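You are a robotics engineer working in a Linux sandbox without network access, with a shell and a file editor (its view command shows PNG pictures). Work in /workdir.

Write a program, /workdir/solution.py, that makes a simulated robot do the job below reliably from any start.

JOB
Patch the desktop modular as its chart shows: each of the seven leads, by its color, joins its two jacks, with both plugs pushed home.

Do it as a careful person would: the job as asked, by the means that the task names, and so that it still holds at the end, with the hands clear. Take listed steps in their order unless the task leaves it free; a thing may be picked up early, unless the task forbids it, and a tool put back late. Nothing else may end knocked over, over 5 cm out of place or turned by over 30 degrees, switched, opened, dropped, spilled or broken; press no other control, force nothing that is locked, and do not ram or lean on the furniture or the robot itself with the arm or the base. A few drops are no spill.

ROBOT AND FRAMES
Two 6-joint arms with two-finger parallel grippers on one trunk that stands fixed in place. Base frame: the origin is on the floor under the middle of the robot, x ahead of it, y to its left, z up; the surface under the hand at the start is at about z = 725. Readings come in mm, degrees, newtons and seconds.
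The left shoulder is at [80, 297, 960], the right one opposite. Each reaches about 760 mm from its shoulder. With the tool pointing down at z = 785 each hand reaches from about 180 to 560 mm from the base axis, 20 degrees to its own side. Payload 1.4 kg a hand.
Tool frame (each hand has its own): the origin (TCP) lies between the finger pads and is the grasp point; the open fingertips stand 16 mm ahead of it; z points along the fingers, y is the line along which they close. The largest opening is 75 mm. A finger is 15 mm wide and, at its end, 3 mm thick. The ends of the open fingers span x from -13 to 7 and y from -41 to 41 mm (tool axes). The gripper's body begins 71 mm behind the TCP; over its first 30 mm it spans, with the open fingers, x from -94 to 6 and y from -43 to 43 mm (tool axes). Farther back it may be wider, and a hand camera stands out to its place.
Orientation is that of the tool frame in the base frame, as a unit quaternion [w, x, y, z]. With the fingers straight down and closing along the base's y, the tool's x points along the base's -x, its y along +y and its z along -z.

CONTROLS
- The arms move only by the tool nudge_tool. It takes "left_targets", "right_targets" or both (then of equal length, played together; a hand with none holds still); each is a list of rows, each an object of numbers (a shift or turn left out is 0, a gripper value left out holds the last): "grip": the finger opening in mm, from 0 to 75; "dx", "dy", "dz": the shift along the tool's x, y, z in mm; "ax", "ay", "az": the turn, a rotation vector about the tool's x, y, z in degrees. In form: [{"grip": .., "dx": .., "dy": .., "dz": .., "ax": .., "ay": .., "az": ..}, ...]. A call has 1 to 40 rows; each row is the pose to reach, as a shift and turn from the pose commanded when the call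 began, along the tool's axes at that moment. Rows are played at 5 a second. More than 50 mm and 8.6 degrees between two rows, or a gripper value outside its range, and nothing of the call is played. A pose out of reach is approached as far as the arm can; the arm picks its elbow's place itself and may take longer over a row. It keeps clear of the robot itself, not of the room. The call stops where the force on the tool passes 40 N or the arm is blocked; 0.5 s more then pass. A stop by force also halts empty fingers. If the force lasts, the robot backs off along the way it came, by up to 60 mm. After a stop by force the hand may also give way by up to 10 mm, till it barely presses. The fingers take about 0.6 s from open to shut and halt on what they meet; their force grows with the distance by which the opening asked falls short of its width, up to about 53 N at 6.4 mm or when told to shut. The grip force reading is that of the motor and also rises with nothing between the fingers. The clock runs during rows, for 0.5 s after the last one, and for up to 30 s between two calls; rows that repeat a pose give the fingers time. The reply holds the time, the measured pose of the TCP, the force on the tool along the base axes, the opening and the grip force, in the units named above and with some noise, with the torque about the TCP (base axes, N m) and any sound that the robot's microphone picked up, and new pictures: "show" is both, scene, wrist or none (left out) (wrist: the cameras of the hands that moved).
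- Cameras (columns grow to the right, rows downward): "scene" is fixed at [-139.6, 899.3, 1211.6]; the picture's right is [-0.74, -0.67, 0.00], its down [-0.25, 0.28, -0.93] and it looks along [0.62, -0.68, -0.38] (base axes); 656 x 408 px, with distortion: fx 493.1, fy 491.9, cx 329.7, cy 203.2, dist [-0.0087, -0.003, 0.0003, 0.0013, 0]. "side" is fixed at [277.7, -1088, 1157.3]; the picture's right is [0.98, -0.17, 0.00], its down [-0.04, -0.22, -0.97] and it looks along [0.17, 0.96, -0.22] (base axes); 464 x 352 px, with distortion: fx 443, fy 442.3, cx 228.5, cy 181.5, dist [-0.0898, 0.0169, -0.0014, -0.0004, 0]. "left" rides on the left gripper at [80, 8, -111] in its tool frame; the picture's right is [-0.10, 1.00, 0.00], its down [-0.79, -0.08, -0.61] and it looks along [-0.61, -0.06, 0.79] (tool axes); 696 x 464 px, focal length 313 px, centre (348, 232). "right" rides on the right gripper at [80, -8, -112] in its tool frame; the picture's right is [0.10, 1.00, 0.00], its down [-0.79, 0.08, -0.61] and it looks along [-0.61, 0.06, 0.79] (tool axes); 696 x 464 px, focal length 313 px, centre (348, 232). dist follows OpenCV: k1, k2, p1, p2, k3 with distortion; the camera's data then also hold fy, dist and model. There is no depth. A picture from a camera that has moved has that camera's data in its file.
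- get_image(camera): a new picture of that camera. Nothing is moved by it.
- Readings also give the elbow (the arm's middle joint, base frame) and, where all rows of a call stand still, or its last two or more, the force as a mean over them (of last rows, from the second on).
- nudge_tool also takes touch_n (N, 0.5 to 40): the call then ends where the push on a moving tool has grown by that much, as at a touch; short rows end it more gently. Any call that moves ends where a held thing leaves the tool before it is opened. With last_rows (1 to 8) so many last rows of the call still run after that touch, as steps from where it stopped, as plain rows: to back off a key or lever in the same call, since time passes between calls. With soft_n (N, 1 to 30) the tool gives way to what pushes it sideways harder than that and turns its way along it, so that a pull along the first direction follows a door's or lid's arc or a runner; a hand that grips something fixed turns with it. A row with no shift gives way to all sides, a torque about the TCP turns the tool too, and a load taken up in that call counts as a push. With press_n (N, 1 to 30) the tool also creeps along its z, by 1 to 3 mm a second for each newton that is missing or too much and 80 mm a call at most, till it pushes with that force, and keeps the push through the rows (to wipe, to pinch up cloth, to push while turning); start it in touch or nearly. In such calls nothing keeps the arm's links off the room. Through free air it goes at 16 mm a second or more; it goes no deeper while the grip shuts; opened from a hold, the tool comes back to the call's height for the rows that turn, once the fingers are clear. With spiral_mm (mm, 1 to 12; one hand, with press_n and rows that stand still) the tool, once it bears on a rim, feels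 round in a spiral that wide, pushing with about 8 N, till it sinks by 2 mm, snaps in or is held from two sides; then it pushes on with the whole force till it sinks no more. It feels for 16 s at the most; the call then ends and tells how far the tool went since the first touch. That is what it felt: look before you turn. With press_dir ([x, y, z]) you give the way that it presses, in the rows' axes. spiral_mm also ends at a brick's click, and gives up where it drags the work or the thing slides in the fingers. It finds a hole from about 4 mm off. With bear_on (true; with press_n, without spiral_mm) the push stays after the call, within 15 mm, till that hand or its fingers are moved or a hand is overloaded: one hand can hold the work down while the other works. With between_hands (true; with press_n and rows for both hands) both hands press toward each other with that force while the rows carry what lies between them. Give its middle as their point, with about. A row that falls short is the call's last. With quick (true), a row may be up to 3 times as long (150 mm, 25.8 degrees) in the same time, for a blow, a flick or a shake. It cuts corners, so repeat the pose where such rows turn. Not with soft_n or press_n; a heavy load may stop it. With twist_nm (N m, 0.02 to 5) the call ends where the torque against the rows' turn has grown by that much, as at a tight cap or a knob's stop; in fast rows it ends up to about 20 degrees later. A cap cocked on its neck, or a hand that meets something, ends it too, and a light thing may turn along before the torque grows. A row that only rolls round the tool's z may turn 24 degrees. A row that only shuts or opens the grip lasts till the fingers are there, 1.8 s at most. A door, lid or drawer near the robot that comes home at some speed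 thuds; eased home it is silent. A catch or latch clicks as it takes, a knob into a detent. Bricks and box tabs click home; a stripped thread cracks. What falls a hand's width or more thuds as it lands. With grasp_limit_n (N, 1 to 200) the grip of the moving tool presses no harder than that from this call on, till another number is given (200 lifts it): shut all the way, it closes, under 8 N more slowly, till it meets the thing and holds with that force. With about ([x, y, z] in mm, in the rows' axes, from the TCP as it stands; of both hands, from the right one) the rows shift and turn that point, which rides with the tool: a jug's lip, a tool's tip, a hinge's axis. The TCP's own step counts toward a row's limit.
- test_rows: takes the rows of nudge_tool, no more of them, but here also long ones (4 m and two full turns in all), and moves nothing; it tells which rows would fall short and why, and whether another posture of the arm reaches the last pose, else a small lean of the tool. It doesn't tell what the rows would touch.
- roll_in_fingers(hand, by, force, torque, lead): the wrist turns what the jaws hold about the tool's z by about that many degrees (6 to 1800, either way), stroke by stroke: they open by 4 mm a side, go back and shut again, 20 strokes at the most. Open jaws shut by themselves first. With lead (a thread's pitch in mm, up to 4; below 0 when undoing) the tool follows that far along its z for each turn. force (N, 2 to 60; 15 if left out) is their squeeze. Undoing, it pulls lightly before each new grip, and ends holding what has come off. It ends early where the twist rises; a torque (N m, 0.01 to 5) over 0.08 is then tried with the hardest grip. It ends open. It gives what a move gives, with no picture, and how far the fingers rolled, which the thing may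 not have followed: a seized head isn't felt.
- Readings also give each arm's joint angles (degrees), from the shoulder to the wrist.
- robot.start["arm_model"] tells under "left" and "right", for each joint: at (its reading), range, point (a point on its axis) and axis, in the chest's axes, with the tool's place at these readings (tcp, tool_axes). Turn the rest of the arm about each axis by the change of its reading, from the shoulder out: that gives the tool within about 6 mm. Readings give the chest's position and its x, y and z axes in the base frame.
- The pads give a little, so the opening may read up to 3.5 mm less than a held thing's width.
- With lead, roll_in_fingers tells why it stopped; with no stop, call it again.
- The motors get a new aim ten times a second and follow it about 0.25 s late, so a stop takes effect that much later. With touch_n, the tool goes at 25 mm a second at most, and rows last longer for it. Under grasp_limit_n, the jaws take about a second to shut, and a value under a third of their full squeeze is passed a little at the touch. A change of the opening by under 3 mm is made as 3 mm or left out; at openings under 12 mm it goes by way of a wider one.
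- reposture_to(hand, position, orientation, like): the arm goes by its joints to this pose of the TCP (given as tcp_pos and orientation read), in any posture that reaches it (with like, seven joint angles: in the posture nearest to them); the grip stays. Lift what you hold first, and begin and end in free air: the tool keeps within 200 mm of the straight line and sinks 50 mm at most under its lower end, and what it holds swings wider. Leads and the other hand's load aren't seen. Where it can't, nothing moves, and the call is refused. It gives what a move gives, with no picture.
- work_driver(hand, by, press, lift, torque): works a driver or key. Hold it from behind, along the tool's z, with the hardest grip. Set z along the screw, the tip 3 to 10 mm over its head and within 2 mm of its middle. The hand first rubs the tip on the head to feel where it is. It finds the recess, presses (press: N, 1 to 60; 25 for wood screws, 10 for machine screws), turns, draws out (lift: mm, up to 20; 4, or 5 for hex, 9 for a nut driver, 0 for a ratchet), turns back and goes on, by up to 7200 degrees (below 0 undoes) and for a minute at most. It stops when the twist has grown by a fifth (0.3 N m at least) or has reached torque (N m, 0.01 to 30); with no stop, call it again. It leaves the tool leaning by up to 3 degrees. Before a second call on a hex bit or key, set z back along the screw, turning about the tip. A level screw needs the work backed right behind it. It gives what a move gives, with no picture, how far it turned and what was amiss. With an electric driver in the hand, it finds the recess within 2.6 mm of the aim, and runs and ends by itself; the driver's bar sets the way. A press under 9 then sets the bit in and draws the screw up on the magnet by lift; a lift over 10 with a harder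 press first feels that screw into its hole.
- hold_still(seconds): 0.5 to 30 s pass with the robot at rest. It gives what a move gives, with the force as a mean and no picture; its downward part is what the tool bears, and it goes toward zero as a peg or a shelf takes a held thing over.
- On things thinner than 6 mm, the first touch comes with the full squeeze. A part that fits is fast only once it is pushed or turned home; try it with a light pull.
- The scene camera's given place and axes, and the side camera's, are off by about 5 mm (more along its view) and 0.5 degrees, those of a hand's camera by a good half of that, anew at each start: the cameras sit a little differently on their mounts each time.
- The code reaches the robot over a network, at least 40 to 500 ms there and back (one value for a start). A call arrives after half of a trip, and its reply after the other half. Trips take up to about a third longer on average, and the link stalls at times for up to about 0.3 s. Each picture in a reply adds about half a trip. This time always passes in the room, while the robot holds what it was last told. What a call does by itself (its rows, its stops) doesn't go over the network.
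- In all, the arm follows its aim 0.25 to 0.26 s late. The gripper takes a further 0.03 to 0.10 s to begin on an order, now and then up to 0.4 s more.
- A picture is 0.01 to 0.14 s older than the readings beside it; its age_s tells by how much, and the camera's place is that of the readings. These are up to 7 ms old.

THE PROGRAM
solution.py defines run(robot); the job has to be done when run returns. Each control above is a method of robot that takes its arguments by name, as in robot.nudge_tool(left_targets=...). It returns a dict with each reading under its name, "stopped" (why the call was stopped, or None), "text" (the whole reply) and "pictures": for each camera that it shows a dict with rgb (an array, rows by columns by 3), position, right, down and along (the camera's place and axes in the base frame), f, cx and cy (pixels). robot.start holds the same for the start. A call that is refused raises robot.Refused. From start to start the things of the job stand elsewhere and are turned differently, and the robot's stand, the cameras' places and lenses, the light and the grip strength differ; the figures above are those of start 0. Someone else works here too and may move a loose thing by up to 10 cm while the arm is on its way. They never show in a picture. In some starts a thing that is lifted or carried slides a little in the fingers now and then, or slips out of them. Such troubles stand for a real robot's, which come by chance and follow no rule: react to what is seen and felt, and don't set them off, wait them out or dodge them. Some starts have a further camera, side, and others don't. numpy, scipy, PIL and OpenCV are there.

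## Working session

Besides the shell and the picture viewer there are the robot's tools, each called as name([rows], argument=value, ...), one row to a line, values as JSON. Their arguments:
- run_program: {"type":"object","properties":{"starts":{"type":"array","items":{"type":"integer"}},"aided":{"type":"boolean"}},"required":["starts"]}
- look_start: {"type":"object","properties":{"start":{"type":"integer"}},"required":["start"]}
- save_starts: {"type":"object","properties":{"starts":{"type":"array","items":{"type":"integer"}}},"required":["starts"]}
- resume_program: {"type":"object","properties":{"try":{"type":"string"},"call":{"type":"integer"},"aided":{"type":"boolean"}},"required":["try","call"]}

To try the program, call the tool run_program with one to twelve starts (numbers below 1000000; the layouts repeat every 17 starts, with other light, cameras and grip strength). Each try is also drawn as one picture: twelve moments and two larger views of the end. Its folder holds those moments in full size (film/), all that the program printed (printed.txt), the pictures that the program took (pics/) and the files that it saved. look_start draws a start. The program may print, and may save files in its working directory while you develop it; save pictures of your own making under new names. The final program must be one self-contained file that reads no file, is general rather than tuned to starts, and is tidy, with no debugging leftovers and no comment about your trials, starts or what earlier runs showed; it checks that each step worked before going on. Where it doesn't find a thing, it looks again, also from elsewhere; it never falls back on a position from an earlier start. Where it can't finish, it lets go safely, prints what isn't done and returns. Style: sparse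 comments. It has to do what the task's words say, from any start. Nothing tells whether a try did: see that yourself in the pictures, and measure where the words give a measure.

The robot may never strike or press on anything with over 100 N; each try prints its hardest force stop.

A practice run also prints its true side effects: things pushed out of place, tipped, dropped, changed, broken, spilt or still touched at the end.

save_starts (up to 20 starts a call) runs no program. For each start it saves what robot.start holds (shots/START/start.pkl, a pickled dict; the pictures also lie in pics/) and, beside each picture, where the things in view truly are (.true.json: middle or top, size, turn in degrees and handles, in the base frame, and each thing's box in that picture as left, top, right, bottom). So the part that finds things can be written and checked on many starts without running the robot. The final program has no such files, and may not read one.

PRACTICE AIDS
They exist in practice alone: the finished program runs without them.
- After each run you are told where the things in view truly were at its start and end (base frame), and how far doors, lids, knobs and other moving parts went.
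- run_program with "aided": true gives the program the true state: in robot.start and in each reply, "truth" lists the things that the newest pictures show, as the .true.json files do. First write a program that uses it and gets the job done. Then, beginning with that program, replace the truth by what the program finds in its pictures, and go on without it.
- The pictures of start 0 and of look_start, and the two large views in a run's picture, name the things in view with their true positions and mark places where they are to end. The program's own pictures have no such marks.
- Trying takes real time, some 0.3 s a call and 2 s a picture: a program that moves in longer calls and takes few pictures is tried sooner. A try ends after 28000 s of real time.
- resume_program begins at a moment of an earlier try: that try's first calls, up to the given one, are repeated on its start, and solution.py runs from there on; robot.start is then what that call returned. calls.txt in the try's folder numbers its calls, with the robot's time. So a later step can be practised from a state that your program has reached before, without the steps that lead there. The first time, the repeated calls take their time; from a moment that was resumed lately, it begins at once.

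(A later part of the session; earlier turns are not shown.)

View /workdir/m1.png

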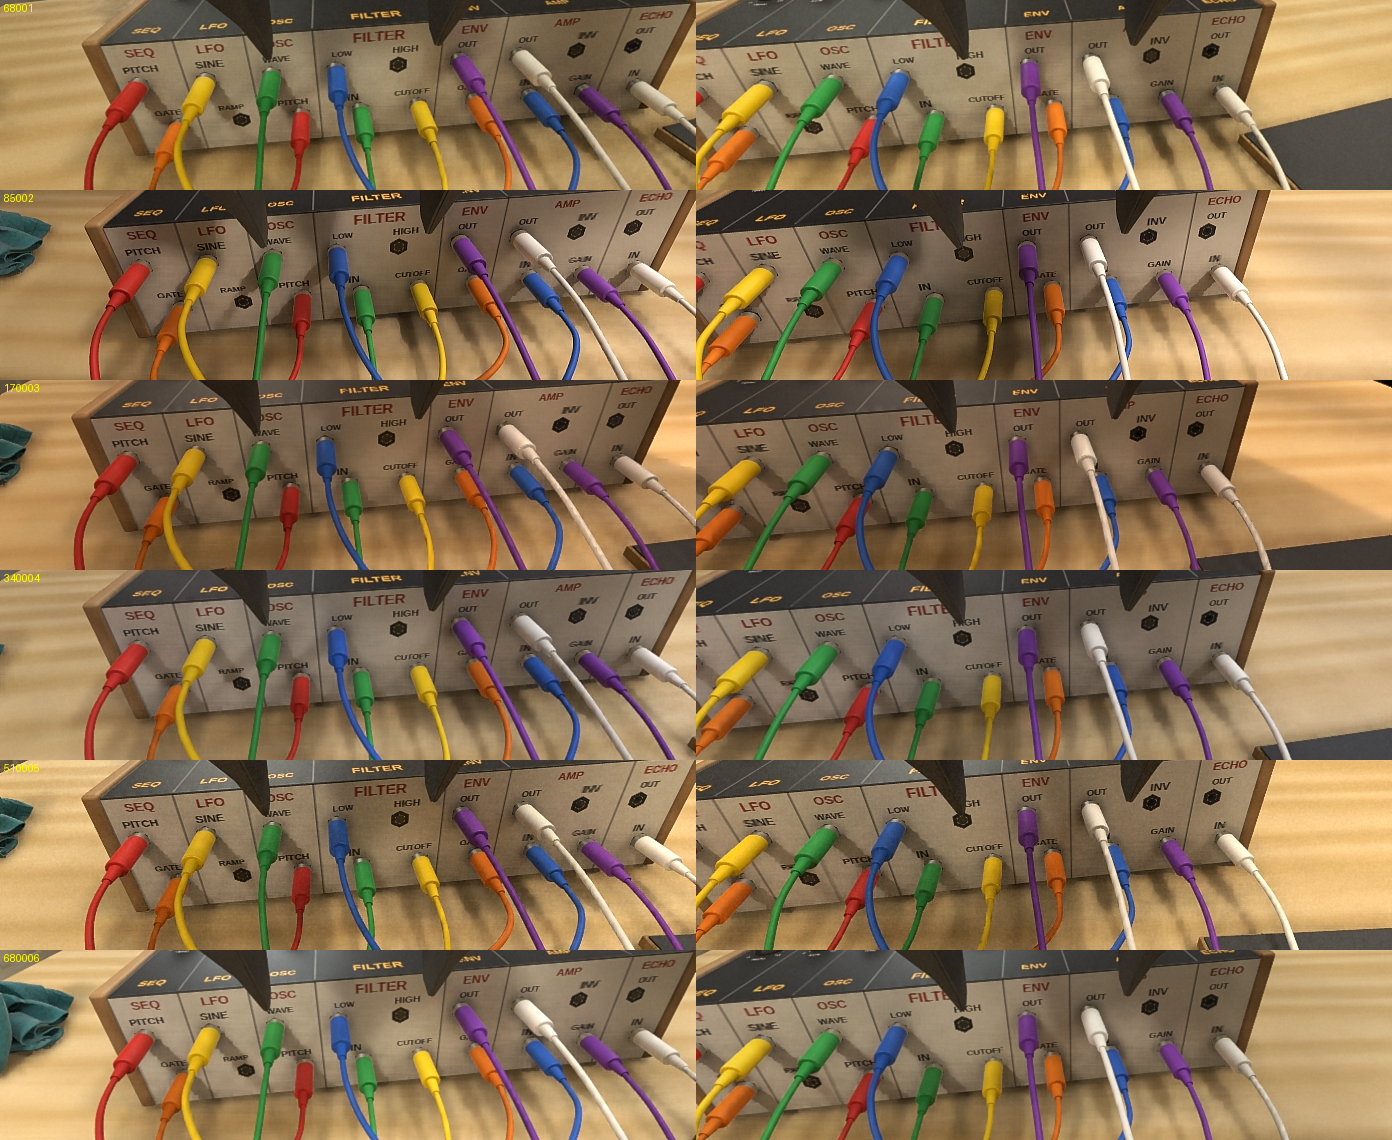

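View /workdir/m2.png

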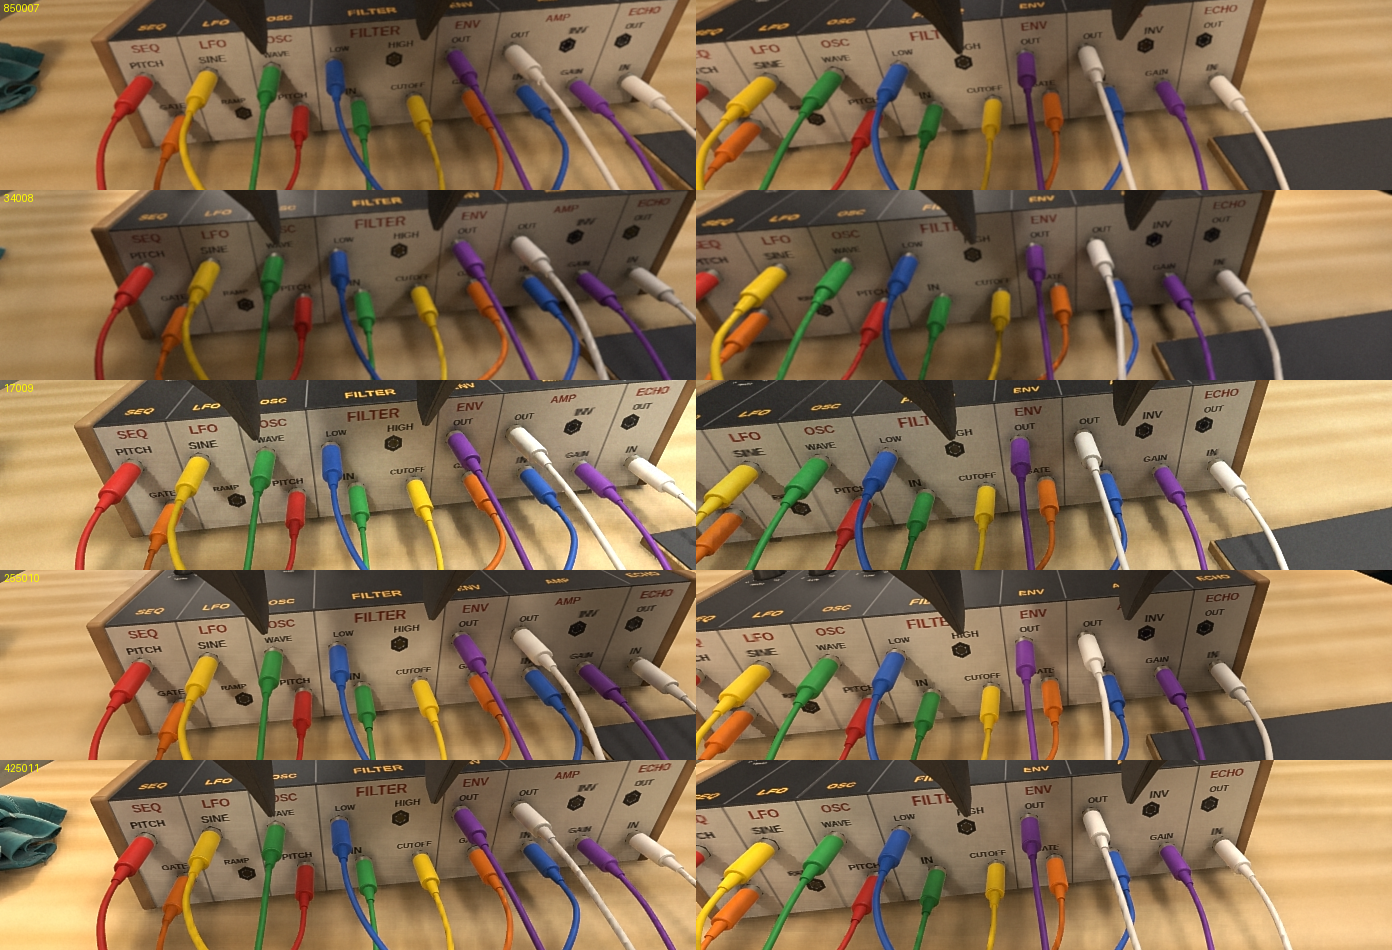

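```bash
cd /workdir && sed -n 1,560p solution.py
```

```text
"""Patch a desktop modular synthesizer as its chart shows.

The hand cameras guide everything: the jack panel is the reference that corrects the arms'
readings, the chart gives the connections, and each plug is found by its colour and outline.
Units are mm, radians and N unless a name says otherwise.
"""
import copy
from collections import Counter, namedtuple
from contextlib import suppress
from itertools import product

import cv2
import numpy as np
from scipy import ndimage
from scipy.optimize import least_squares, linear_sum_assignment
from scipy.spatial.transform import Rotation

X, Y, Z = np.eye(3)
DEG = np.pi / 180


def unit(v):
    return v / np.linalg.norm(v, axis=-1, keepdims=True)


def turn(rotvec):
    return cv2.Rodrigues(np.asarray(rotvec, float))[0]


def rotvec(matrix):
    return Rotation.from_matrix(matrix).as_rotvec()


def wrap(angle):
    return (angle + np.pi) % (2 * np.pi) - np.pi


def heading(yaw):
    return np.array([np.cos(yaw), np.sin(yaw), 0.0])


class Pose:
    """A rigid transform."""

    def __init__(self, R=np.eye(3), t=(0, 0, 0)):
        self.R, self.t = np.array(R, float), np.array(t, float)

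    def __matmul__(self, other):
        return Pose(self.R @ other.R, self(other.t))

    def __call__(self, points):
        return np.asarray(points, float) @ self.R.T + self.t

    def inv(self):
        return Pose(self.R.T, -self.R.T @ self.t)

    def shifted(self, offset):
        return Pose(self.R, self.t + offset)

    def error_to(self, other):
        return np.r_[other.t - self.t, rotvec(other.R @ self.R.T)]

    def moved(self, twist):
        return Pose(turn(twist[3:]) @ self.R, self.t + twist[:3])


class View:
    """A hand camera's picture with the best known pose of that camera."""

    def __init__(self, picture, gains=1.0):
        self.rgb = np.ascontiguousarray(picture["rgb"] * gains, np.float32)
        self.smooth = cv2.GaussianBlur(self.rgb, (0, 0), 0.7)
        self.gray = self.rgb.mean(axis=2)
        self.f = float(picture["f"])
        self.centre = np.array([picture["cx"], picture["cy"]], float) - 0.5
        axes = np.array([picture[k] for k in ("right", "down", "along")], float).T
        self.read = Pose(Rotation.from_matrix(axes).as_matrix(), picture["position"])
        self.pose = self.read

    def from_pose(self, pose):
        """The same picture, with its camera's pose given in another frame."""
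        view = copy.copy(self)
        view.pose = pose
        return view

    def project(self, points, pose=None):
        pose = pose or self.pose
        local = (np.asarray(points) - pose.t) @ pose.R
        return self.f * local[..., :2] / np.maximum(local[..., 2:], 1.0) + self.centre

    def rays(self, pixels, pose=None):
        flat = (np.asarray(pixels, float) - self.centre) / self.f
        return unit(np.concatenate([flat, np.ones_like(flat[..., :1])], -1)) @ (pose or self.pose).R.T

    def on_level(self, pixels, z):
        rays = self.rays(pixels)
        return self.pose.t + rays * (z - self.pose.t[2]) / np.minimum(rays[..., 2:], -1e-3)

    def sees(self, pixels, margin=2):
        size = np.array(self.gray.shape[::-1])
        return np.all((pixels >= margin) & (pixels <= size - 1 - margin), axis=-1)


def sample(image, pixels, border=cv2.BORDER_REPLICATE):
    grid = np.clip(np.asarray(pixels, np.float32), -1e4, 1e4)
    if grid.ndim == 2:
        return cv2.remap(image, grid[None], None, cv2.INTER_LINEAR, borderMode=border)[0]
    return cv2.remap(image, grid, None, cv2.INTER_LINEAR, borderMode=border)


def fit_camera(view, guess, points, pixels, prior=(30.0, 5 * DEG), scale=0.5):
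    """The camera pose near guess that puts the points on their pixels, and each point's miss."""
    weights = np.repeat([0.3 / prior[0], 0.3 / prior[1]], 3)
    pose = guess
    for step in range(12):
        local = (points - pose.t) @ pose.R
        miss = pixels - view.project(points, pose)
        trust = 1 / np.sqrt(1 + (miss ** 2).sum(1) / (scale + 30 * 0.4 ** step) ** 2)
        lens = np.zeros((len(points), 2, 3))
        lens[:, 0, 0] = lens[:, 1, 1] = view.f / local[:, 2]
        lens[:, :, 2] = -view.f * local[:, :2] / local[:, 2:] ** 2
        shift = -lens @ pose.R.T
        spin = np.cross((points - pose.t)[:, None], shift)
        rows = (np.concatenate([shift, spin], 2) * trust[:, None, None]).reshape(-1, 6)
        wanted = np.r_[(miss * trust[:, None]).ravel(), weights * pose.error_to(guess)]
        pose = pose.moved(np.linalg.lstsq(np.vstack([rows, np.diag(weights)]), wanted, rcond=None)[0])
    return pose, np.linalg.norm(pixels - view.project(points, pose), axis=1)


class Chain:
    """Kinematics of one arm."""

    JOINTS = [0, 1, 3, 4, 5, 6]
    STRAIGHTEST_ELBOW = 20 * DEG

    def __init__(self, model, chest):
        self.zero = np.array(model["at"])[self.JOINTS] * DEG
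        self.limits = np.array(model["range"])[self.JOINTS] * DEG
        self.limits[2, 0] = self.STRAIGHTEST_ELBOW
        self.points = chest(np.array(model["point"])[self.JOINTS])
        self.axes = unit(np.array(model["axis"])[self.JOINTS]) @ chest.R.T
        self.tool = chest @ Pose(Rotation.from_matrix(np.array(model["tool_axes"]).T).as_matrix(), model["tcp"])

    def forward(self, q):
        """The tool's pose and its Jacobian."""
        link, points, axes = Pose(), [], []
        for point, axis, angle in zip(self.points, self.axes, q - self.zero):
            points.append(link(point))
            axes.append(link.R @ axis)
            R = turn(axis * angle)
            link = link @ Pose(R, point - R @ point)
        tool = link @ self.tool
        return tool, np.hstack([np.cross(axes, tool.t - points), axes]).T

    def inverse(self, goal, q):
        """Joint angles nearest to the goal, and the miss that remains."""
        weight = np.repeat([1.0, 200.0], 3)
        for _ in range(40):
            tool, jacobian = self.forward(q)
            miss, jacobian = tool.error_to(goal) * weight, jacobian * weight[:, None]
            if np.linalg.norm(miss) < 0.005:
                break
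            for _ in range(3):
                step = np.linalg.solve(jacobian.T @ jacobian + 25 * np.eye(6), jacobian.T @ miss)
                barred = (q <= self.limits[:, 0]) & (step < 0) | (q >= self.limits[:, 1]) & (step > 0)
                if not barred.any():
                    break
                jacobian = jacobian * ~barred
            if np.abs(step).max() < 1e-6:
                break
            q = np.clip(q + step * min(1, 0.3 / np.abs(step).max()), *self.limits.T)
        return q, np.linalg.norm(miss)


# Panel frame: x into the case, y to the left, z up. Jacks 0-8 are the upper row from the left, 9-17 the lower.
PITCH = 48.0
JACKS = np.array([[0, (4 - column) * PITCH + 9 * row, 21 * row] for row in (1, -1) for column in range(9)])
PANEL_Z = 780.0
FACE_HALF = np.array([216.0, 56.0])


def dark_spots(view):
    """Centres and diameters of compact dark spots on a lighter ground."""
    gray = cv2.GaussianBlur(view.gray, (0, 0), 0.7)
    ratio = gray / (cv2.morphologyEx(gray, cv2.MORPH_CLOSE, np.ones((31, 31), np.uint8)) + 1)
    labels, _ = ndimage.label(ndimage.binary_fill_holes(ratio < 0.6))
    spots = []
    for index, box in enumerate(ndimage.find_objects(labels), 1):
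        box = tuple(slice(max(s.start - 2, 0), s.stop + 2) for s in box)
        blob = labels[box] == index
        if not 25 <= blob.sum() <= 1200:
            continue
        axes = np.linalg.eigvalsh(np.cov(np.nonzero(blob), bias=True))
        if axes[0] < 0.2 * axes[1] or blob.sum() < 0.95 * 4 * np.pi * np.sqrt(axes.prod()):
            continue
        weight = np.clip((0.85 - ratio[box]) / 0.5, 0, 1) * ndimage.binary_dilation(blob)
        weight[ndimage.binary_erosion(blob)] = 1
        row, column = ndimage.center_of_mass(weight)
        spots.append((column + box[1].start, row + box[0].start, 2 * np.sqrt(blob.sum() / np.pi)))
    return np.array(spots).reshape(-1, 3)


def find_jack_grid(view):
    """Camera pose in the panel's frame from the pattern of empty jacks, and the jacks that were seen."""
    spots = dark_spots(view)
    rays = view.rays(spots[:, :2])
    ahead = rays[:, 0] > 0.3
    spots, flat = spots[ahead], rays[ahead] / rays[ahead, :1]
    best = (None, np.zeros(len(JACKS), bool))
    for a in range(len(spots)):
        for b in range(len(spots)):
            step = flat[a] - flat[b]
            spacing = np.linalg.norm(spots[a, :2] - spots[b, :2]) / spots[[a, b], 2].mean()
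            if abs(step[2]) >= 0.35 * step[1] or not 2.4 < spacing < 5:
                continue
            for first in (11, 12, 13, 14):
                guess = Pose(view.pose.R, JACKS[first] - flat[a] * PITCH / step[1])
                pose, points, pixels = guess, JACKS[first:first + 2], spots[[a, b], :2]
                for reach in (60, 110, 170, 500, 500):
                    pose, _ = fit_camera(view, guess, points, pixels, (100.0, 6 * DEG))
                    gaps = np.linalg.norm(view.project(JACKS, pose)[:, None] - spots[:, :2], axis=2)
                    near = np.linalg.norm(JACKS - JACKS[first] + Y * PITCH / 2, axis=1) < reach
                    seen = near & (gaps.min(1) < (5 if reach < 500 else 2.5))
                    points, pixels = JACKS[seen], spots[gaps.argmin(1)[seen], :2]
                    if seen.sum() < 3:
                        break
                else:
                    if seen.sum() > best[1].sum():
                        best = (fit_camera(view, guess, points, pixels, (100.0, 6 * DEG), 0.3)[0], seen)
                    if seen.sum() >= 17:
                        return best
                if seen.sum() < 3:
                    break
    return best


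class PanelPrint:
    """The panel's jacks and lettering as first seen, for finding the panel again behind plugs and cords."""

    SCALE = 1.5
    HALF = np.array([17, 11])

    def __init__(self, view, pose):
        self.patches = []
        face = self.flatten(view, pose, 0)
        centres = [jack[1:] + [0, rise] for jack in JACKS for rise in (0, 16)]
        centres += [np.array([y, 48.0]) for y in np.arange(-4, 4.5, 0.5) * PITCH]
        for centre in centres:
            at = np.round((centre + FACE_HALF + 8) * self.SCALE).astype(int)
            patch = self.window(face, at, 0)
            if patch.std() > 0.05 and np.percentile(patch, 70) > 0.85:
                self.patches.append((at, patch.copy()))

    def flatten(self, view, pose, margin):
        half = FACE_HALF + 8 + margin / self.SCALE
        ys, zs = (np.arange(2 * h * self.SCALE + 1) / self.SCALE - h for h in half)
        grid = np.stack(np.broadcast_arrays(0.0, ys[None], zs[:, None]), -1)
        face = cv2.GaussianBlur(sample(view.gray, view.project(grid, pose), cv2.BORDER_CONSTANT), (0, 0), 0.9)
        return (face + 8) / (cv2.morphologyEx(face, cv2.MORPH_CLOSE, np.ones((29, 29), np.uint8)) + 8)

    def window(self, face, at, margin):
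        low, high = at - self.HALF, at + self.HALF + 1 + 2 * margin
        return face[low[1]:high[1], low[0]:high[0]]

    def scores(self, view, pose, margin):
        face = self.flatten(view, pose, margin)
        face += np.random.default_rng(0).normal(0, 0.01, face.shape).astype(np.float32)
        return [cv2.matchTemplate(self.window(face, at, margin), patch, cv2.TM_CCOEFF_NORMED)
                for at, patch in self.patches]

    def matches(self, view, pose, scores, least):
        points, found = [], []
        for (at, _), score in zip(self.patches, scores):
            row, column = np.unravel_index(score.argmax(), score.shape)
            if score[row, column] < least or not 0 < min(row, column) <= max(row, column) < len(score) - 1:
                continue
            fine = [(a - c) / (2 * (a - 2 * b + c) - 1e-6)
                    for a, b, c in (score[row, column - 1:column + 2], score[row - 1:row + 2, column])]
            points.append(np.r_[0, at / self.SCALE - FACE_HALF - 8])
            found.append(points[-1] + np.r_[0, (np.array([column, row]) + fine - len(score) // 2) / self.SCALE])
        return np.array(points).reshape(-1, 3), view.project(np.array(found).reshape(-1, 3), pose)

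    def locate(self, view, guess, search=25.0):
        """Camera pose in the panel's frame and the number of letterings that confirm it, or None."""
        margin, slack = int(search * self.SCALE), 10
        scores = self.scores(view, guess, margin)
        spread = np.ones((slack + 1, slack + 1), np.uint8)
        votes = sum(cv2.dilate(np.maximum(s - 0.65, 0) ** 2, spread) for s in scores)
        row, column = np.unravel_index(cv2.GaussianBlur(votes, (0, 0), 3).argmax(), votes.shape)
        guess = guess.shifted(-np.array([0, column - margin, row - margin]) / self.SCALE)
        pose = guess
        for margin, least, tolerance in ((slack + 4, 0.72, 1.5), (5, 0.78, 0.6), (3, 0.8, 0.3)):
            points, pixels = self.matches(view, pose, self.scores(view, pose, margin), least)
            if len(points) < 5:
                return None
            pose, miss = fit_camera(view, guess, points, pixels, (20.0, 2 * DEG), tolerance)
        good = miss < 0.8
        lettering = good & (np.linalg.norm(points[:, None] - JACKS, axis=2).min(1) > 5)
        return (pose, lettering.sum()) if good.sum() >= 6 and lettering.sum() > 0.3 * good.sum() else None


PANEL_TINT = np.array([1.13, 1.0, 0.81])
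# Hue (degrees) and its tolerance, least saturation.
COLOURS = {"red": (1, 11, 0.55), "orange": (25, 10, 0.66), "yellow": (48, 10, 0.66), "green": (128, 32, 0.33),
           "blue": (220, 20, 0.42), "purple": (285, 35, 0.33), "white": None}


def ramp(value, zero, one):
    return np.clip((value - zero) / (one - zero), 0, 1)


def hsv(rgb):
    return np.moveaxis(cv2.cvtColor(np.float32(rgb).reshape(1, -1, 3), cv2.COLOR_RGB2HSV).reshape(rgb.shape), -1, 0)


def likeness(rgb, colour, light):
    """How well each pixel passes for a lead of that colour, 0 to 1. White must be as bright as light."""
    hue, saturation, value = hsv(rgb)
    if COLOURS[colour] is None:
        return ramp(saturation, 0.30, 0.20) * ramp(value, 0.75 * light, light)
    middle, tolerance, least = COLOURS[colour]
    # Where red is overexposed, the warm colours look yellower and paler.
    glare = ramp(rgb[..., 0], 235, 248)
    drift = glare * (7 if colour in ("orange", "yellow") else 0)
    off = np.abs((hue - middle - drift + 180) % 360 - 180) - drift
    vivid = ramp(saturation + 0.08 * glare, least - 0.07, least + 0.07)
    return ramp(off, tolerance + 3, tolerance - 3) * vivid * ramp(value, 25, 50)


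def tint_of(rgb, colour):
    """How much more of a lead's colour each pixel has than the panel would. White counts as bluish."""
    pure = cv2.cvtColor(np.float32([[[(COLOURS[colour] or (215,))[0], 1, 1]]]), cv2.COLOR_HSV2RGB)[0, 0]
    way = unit(pure - pure.mean())
    return rgb @ np.float32(way - PANEL_TINT @ way / PANEL_TINT.sum())


def hue_doubts(hue):
    """How far the hue is from that of each colour, in tolerances."""
    return {name: np.abs(wrap((hue - shade[0]) * DEG)) / ((shade[1] + 16) * DEG)
            for name, shade in COLOURS.items() if shade}


def white_balance(view, camera):
    """Gains that give the panel, seen from that camera pose, its usual tint. Red is left as it is."""
    points = np.array([[0, y, z] for y in np.arange(-200, 201, 8) for z in (-40, -8, 0, 8)])
    pixels = view.project(points, camera)
    colours = sample(view.rgb, pixels[view.sees(pixels)])
    tint = np.median(colours[colours.sum(1) >= np.median(colours.sum(1))], axis=0)
    return PANEL_TINT / PANEL_TINT[0] * tint[0] / tint


def dark_quadrilaterals(view):
    """Corners of wide dark fields on a light ground: top left, top right, bottom right, bottom left."""
    pale = cv2.medianBlur(np.clip(view.rgb.min(axis=2), 0, 255).astype(np.uint8), 5)
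    for level in np.arange(0.75, 0.3, -0.05) * np.percentile(pale, 97):
        dark = cv2.morphologyEx((pale < level).astype(np.uint8), cv2.MORPH_OPEN, np.ones((3, 3), np.uint8))
        for contour in cv2.findContours(dark, cv2.RETR_LIST, cv2.CHAIN_APPROX_NONE)[0]:
            hull = cv2.convexHull(contour)
            if not 5000 < cv2.contourArea(hull) < 60000:
                continue
            corners = cv2.approxPolyDP(hull, 0.02 * cv2.arcLength(hull, True), True)[:, 0]
            if len(corners) == 4:
                rays = view.rays(corners)
                order = np.argsort(-np.arctan2(rays[:, 1], rays[:, 0])).reshape(2, 2)
                (top_left, low_left), (top_right, low_right) = (pair[np.argsort(-rays[pair, 2])] for pair in order)
                yield corners[[top_left, top_right, low_right, low_left]].astype(np.float32)


def chart_dots(view, corners):
    """Hue, saturation and value at each jack of the drawing, relative to the chart's white."""
    size, border = np.array([432, 120]), 12
    warp = cv2.getPerspectiveTransform(corners, np.float32([(0, 0), (1, 0), (1, 1), (0, 1)] * size + border))
    drawing = cv2.warpPerspective(view.rgb, warp, tuple((size + 2 * border).tolist()))
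    drawing /= np.percentile(drawing[4 - border:], 70, axis=(0, 1)) + 1
    radius = np.hypot(*np.mgrid[-12:13, -12:13])
    ring, ground = (radius > 4) & (radius < 7.5), (radius > 9.5) & (radius < 12)
    roundness = cv2.filter2D(drawing.max(axis=2), -1, ring / ring.sum() - ground / ground.sum())
    dots = []
    for column, row in (border + size * [0.5, 0.595] - JACKS[:, 1:] * [1.01, 1.3]).astype(int):
        down, right = np.divmod(roundness[row - 5:row + 6, column - 7:column + 8].argmax(), 15)
        dots.append(drawing[row + down - 6:row + down - 3, column + right - 8:column + right - 5].mean(axis=(0, 1)))
    return hsv(np.array(dots))


def read_chart(view):
    """The two jacks of each colour in the chart's drawing of the panel, or None."""
    names = 2 * list(COLOURS) + ["free"] * (len(JACKS) - 2 * len(COLOURS))
    for corners in dark_quadrilaterals(view):
        hue, saturation, value = chart_dots(view, corners)
        tinted = ramp(saturation, 0.25, 0.45) * ramp(value, 0.25, 0.4)
        doubt = {name: 1 - tinted + off ** 2 for name, off in hue_doubts(hue).items()}
        doubt.update(white=tinted + ramp(value, 0.9, 0.55), free=tinted + ramp(value, 0.55, 0.9))
        doubt = np.array([doubt[name] for name in names])
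        slots, jacks = linear_sum_assignment(doubt)
        if doubt[slots, jacks].max() < 0.8:
            return {name: sorted(int(jack) for slot, jack in zip(slots, jacks) if names[slot] == name)
                    for name in COLOURS}
    return None


# A plug's parts along its axis from the collar's face: from, to, radius at either end.
PIN = (0.0, 29.7, 2.9, 2.9)
COLLAR = (-3.0, 0.0, 7.2, 7.2)
BARREL = (-28.0, -3.0, 7.0, 7.0)
CONE = (-40.0, -28.0, 2.8, 4.1)
MIDDLE = np.mean(BARREL[:2])
CONTOURS = ("barrel", "cone", "pin", "front", "rear", "tip")
# Arcs on a plug seen from behind: place, radius, angles from the eye's side, and whether its colour ends there.
ARCS = [(CONE[0], 3.0, np.linspace(-80, 80, 7), False), (CONE[1], CONE[3], np.linspace(-80, 80, 9), False),
        (BARREL[0], 6.8, np.linspace(-70, 70, 13), False), (BARREL[1], BARREL[3], np.linspace(-55, 55, 11), True),
        (BARREL[0], BARREL[2], np.r_[-150:-100:5j, 100:150:5j], True)]


class Plug:
    """A plug's axis: the middle of its collar's face and the way its pin points."""

    def __init__(self, point, way):
        self.point, self.way = np.array(point, float), unit(np.array(way, float))

    def at(self, distance):
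        return self.point + np.multiply.outer(distance, self.way)

    def carried(self, pose):
        return Plug(pose(self.point), pose.R @ self.way)

    def reversed(self):
        return Plug(self.at(2 * MIDDLE), -self.way)

    def raised(self, eye, height):
        """The plug that looks the same from the eye and lies so much higher."""
        ray = eye - self.at(MIDDLE)
        return Plug(self.point + ray * height / ray[2], self.way)

    def distance(self, other):
        return np.linalg.norm(self.at(MIDDLE) - other.at(MIDDLE))

    @property
    def yaw(self):
        return np.arctan2(self.way[1], self.way[0])

    def covers(self, eye, rays, *parts):
        """Which rays from the eye meet one of these parts."""
        start, pace = (eye - self.point) @ self.way, rays @ self.way + 1e-9
        off, drift = eye - self.at(start), rays - np.outer(pace, self.way)
        nearest = -(drift @ off) / (drift ** 2).sum(1)
        hit = np.zeros(len(rays), bool)
        for low, high, *radii in parts:
            along = np.clip(start + nearest * pace, low, high)
            gap = np.linalg.norm(off + drift * ((along - start) / pace)[:, None], axis=1)
            hit |= gap < np.interp(along, [low, high], radii)
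        return hit

    def outline(self, eye):
        """Points of the contours seen from the eye, their tangents, points inside them, and their groups."""
        toward = eye - self.at((eye - self.point) @ self.way)
        front, side = unit(toward), unit(np.cross(self.way, toward))
        rows = []
        for group, (low, high, *radii), count in (("barrel", BARREL, 12), ("cone", CONE, 5), ("pin", PIN, 8)):
            along = np.linspace(low + 1.5, high - 1.5, count)
            radius = np.interp(along, [low, high], radii)
            slope = (radii[1] - radii[0]) / (high - low)
            cosine = (radius + slope * ((eye - self.at(along)) @ self.way)) / np.linalg.norm(toward)
            angle = np.arccos(cosine.clip(-1, 1))
            rows += [(group, s, r, sign * a, slope, s) for sign in (1, -1) for s, r, a in zip(along, radius, angle)]
        rows += [("front", BARREL[1], BARREL[3], a, None, BARREL[1] - 3) for a in np.linspace(-1.1, 1.1, 9)]
        rows += [("rear", BARREL[0], BARREL[2], a, None, BARREL[0] + 3) for a in np.linspace(0, 2 * np.pi, 24, False)]
        rows += [("tip", PIN[1], PIN[3] - 0.5, a, None, PIN[1] - 3) for a in np.linspace(0, 2 * np.pi, 12, False)]
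        groups, along, radius, angle, slope, inner = map(np.array, zip(*rows))
        out = np.outer(np.cos(angle), front) + np.outer(np.sin(angle), side)
        slope = slope.astype(float)[:, None]
        tangents = np.where(np.isnan(slope), np.cross(self.way, out), self.way + slope * out)
        inside = self.at(inner) + out * (radius * (groups == "front"))[:, None]
        return self.at(along) + out * radius[:, None], tangents, inside, groups


def plug_edges(view, plug, colour, reach):
    """Where the plug's contours are found in the picture: pixels, normals, groups and how clear each is."""
    eye = view.pose.t
    points, tangents, inside, groups = plug.outline(eye)
    pixels = view.project(points)
    normals = unit(view.project(points + 0.1 * tangents) - pixels + 1e-9)[:, ::-1] * [1, -1]
    normals *= np.sign(((pixels - view.project(inside)) * normals).sum(1))[:, None]
    metal = (groups == "pin") | (groups == "tip")
    outside = view.rays(pixels + 2 * normals)
    hidden = plug.covers(eye, outside, BARREL, CONE) | metal & plug.covers(eye, outside, COLLAR, PIN)
    shown = view.sees(pixels, 3) & (~hidden | (groups == "front"))

    steps = np.arange(-reach - 2.5, reach + 2.6, 0.5)
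    profile = sample(view.smooth, pixels[:, None] + steps[:, None] * normals[:, None])
    change = np.linalg.norm(profile[:, 7:-3] - profile[:, 3:-7], axis=2)
    inner, outer = profile[:, :-10], profile[:, 10:]
    gate = likeness(inner, colour, 70) - 0.8 * likeness(outer, colour, 0.95 * inner.max(axis=2) + 1)
    gate = np.where(metal[:, None], 1.0, gate.clip(0))
    steps = steps[5:-5]
    peak = np.pad((change[:, 1:-1] >= change[:, :-2]) & (change[:, 1:-1] > change[:, 2:]), ((0, 0), (1, 1)))
    score = peak * np.sqrt(change) * gate * np.exp(-0.5 * (steps / reach) ** 2)
    best = score.argmax(1).clip(1, len(steps) - 2)
    a, b, c = (change[np.arange(len(best)), best + k] for k in (-1, 0, 1))
    shift = steps[best] + 0.5 * np.clip((a - c) / (2 * (a - 2 * b + c) - 1e-6), -1, 1)
    clear = ramp(score.max(1), 2, 5) * np.where(metal, 0.6, 1.0) * shown
    return pixels + shift[:, None] * normals, normals, np.where(shown, groups, ""), clear


def fit_plug(view, guess, colour, prior):
    """The plug that best explains the view, and the share of each contour that was found.

    prior(plug) gives residuals in standard deviations."""
    across = np.linalg.svd(guess.way[None])[2][1:]

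    def make(x):
        way = unit(guess.way + x[3:] @ across / 30)
        return Plug(guess.at(MIDDLE) + x[:3] - MIDDLE * way, way)

    def misses(x):
        return ((view.project(make(x).outline(view.pose.t)[0]) - pixels) * normals).sum(1)

    x = np.zeros(5)
    for reach in (7, 4, 2.5, 2):
        pixels, normals, groups, clear = plug_edges(view, make(x), colour, reach)
        miss, pull = misses(x), prior(make(x))
        slopes = np.array([misses(x + step) - miss for step in np.eye(5) * 0.01]).T / 0.01
        pulls = np.array([prior(make(x + step)) - pull for step in np.eye(5) * 0.01]).T / 0.01
        change = np.zeros(5)
        for scale in (1.0, 0.5, 0.3, 0.25):
            trust = clear / np.sqrt(1 + ((miss + slopes @ change) / (scale * reach)) ** 2) / 0.8
            rows = np.vstack([slopes * trust[:, None], pulls])
            change = np.linalg.lstsq(rows, -np.r_[miss * trust, pull], rcond=None)[0]
        x = x + change
    found = (clear > 0.3) & (np.abs(misses(x)) < 1.2)
    return make(x), {name: found[groups == name].sum() / max((groups == name).sum(), 3) for name in CONTOURS}


def relative_slopes(image, floor):
    """Each channel's gradient to the right and downward, in parts of the steepest one nearby."""
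    slopes = np.stack([np.atleast_3d(cv2.Sobel(image, cv2.CV_32F, dx, 1 - dx, scale=1 / 8)) for dx in (1, 0)])
    return slopes / (cv2.dilate(np.sqrt((slopes ** 2).sum((0, 3))), np.ones((5, 5), np.uint8)) + floor)[..., None]


def fit_held(view, colour, grasped, trust):
    """The plug between the fingers, which may have slid or turned since it was grasped. All is in the tool's frame."""
    shading = relative_slopes(np.log(view.smooth + 15), 0.04)
    tinting = relative_slopes(tint_of(view.smooth, colour), 1.5)
    pitches, slides, lifts = grid = np.mgrid[-24:18.1:0.75, -12:10.1:2, -7:5.1:0.25]
    up = np.cross(grasped.way, Y)

    def placed(pitch, slide, lift):
        way = turn(Y * pitch * DEG) @ grasped.way
        return Plug(grasped.at(MIDDLE + slide) + lift * up - MIDDLE * way, way)

    shifts = np.outer(slides[0], grasped.way) + np.outer(lifts[0], up)
    score = -trust * np.log1p(((pitches / 2.5) ** 2 + (slides * trust / 4.5) ** 2 + ((lifts + 0.5) / 1.5) ** 2) / 4)
    for layer, pitch in zip(score, pitches[:, 0, 0]):
        plug = placed(pitch, 0, 0)
        side = unit(np.cross(plug.way, view.pose.t - plug.point))
        for along, radius, angles, coloured in ARCS:
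            out = np.outer(np.cos(angles * DEG), np.cross(side, plug.way)) + np.outer(np.sin(angles * DEG), side)
            points = plug.at(along) + radius * out
            normals = unit(view.project(points + 0.1 * out) - view.project(points))
            pixels = view.project(points + shifts[:, None])
            slope = sum(np.atleast_3d(sample(field, pixels)) * normal[:, None]
```

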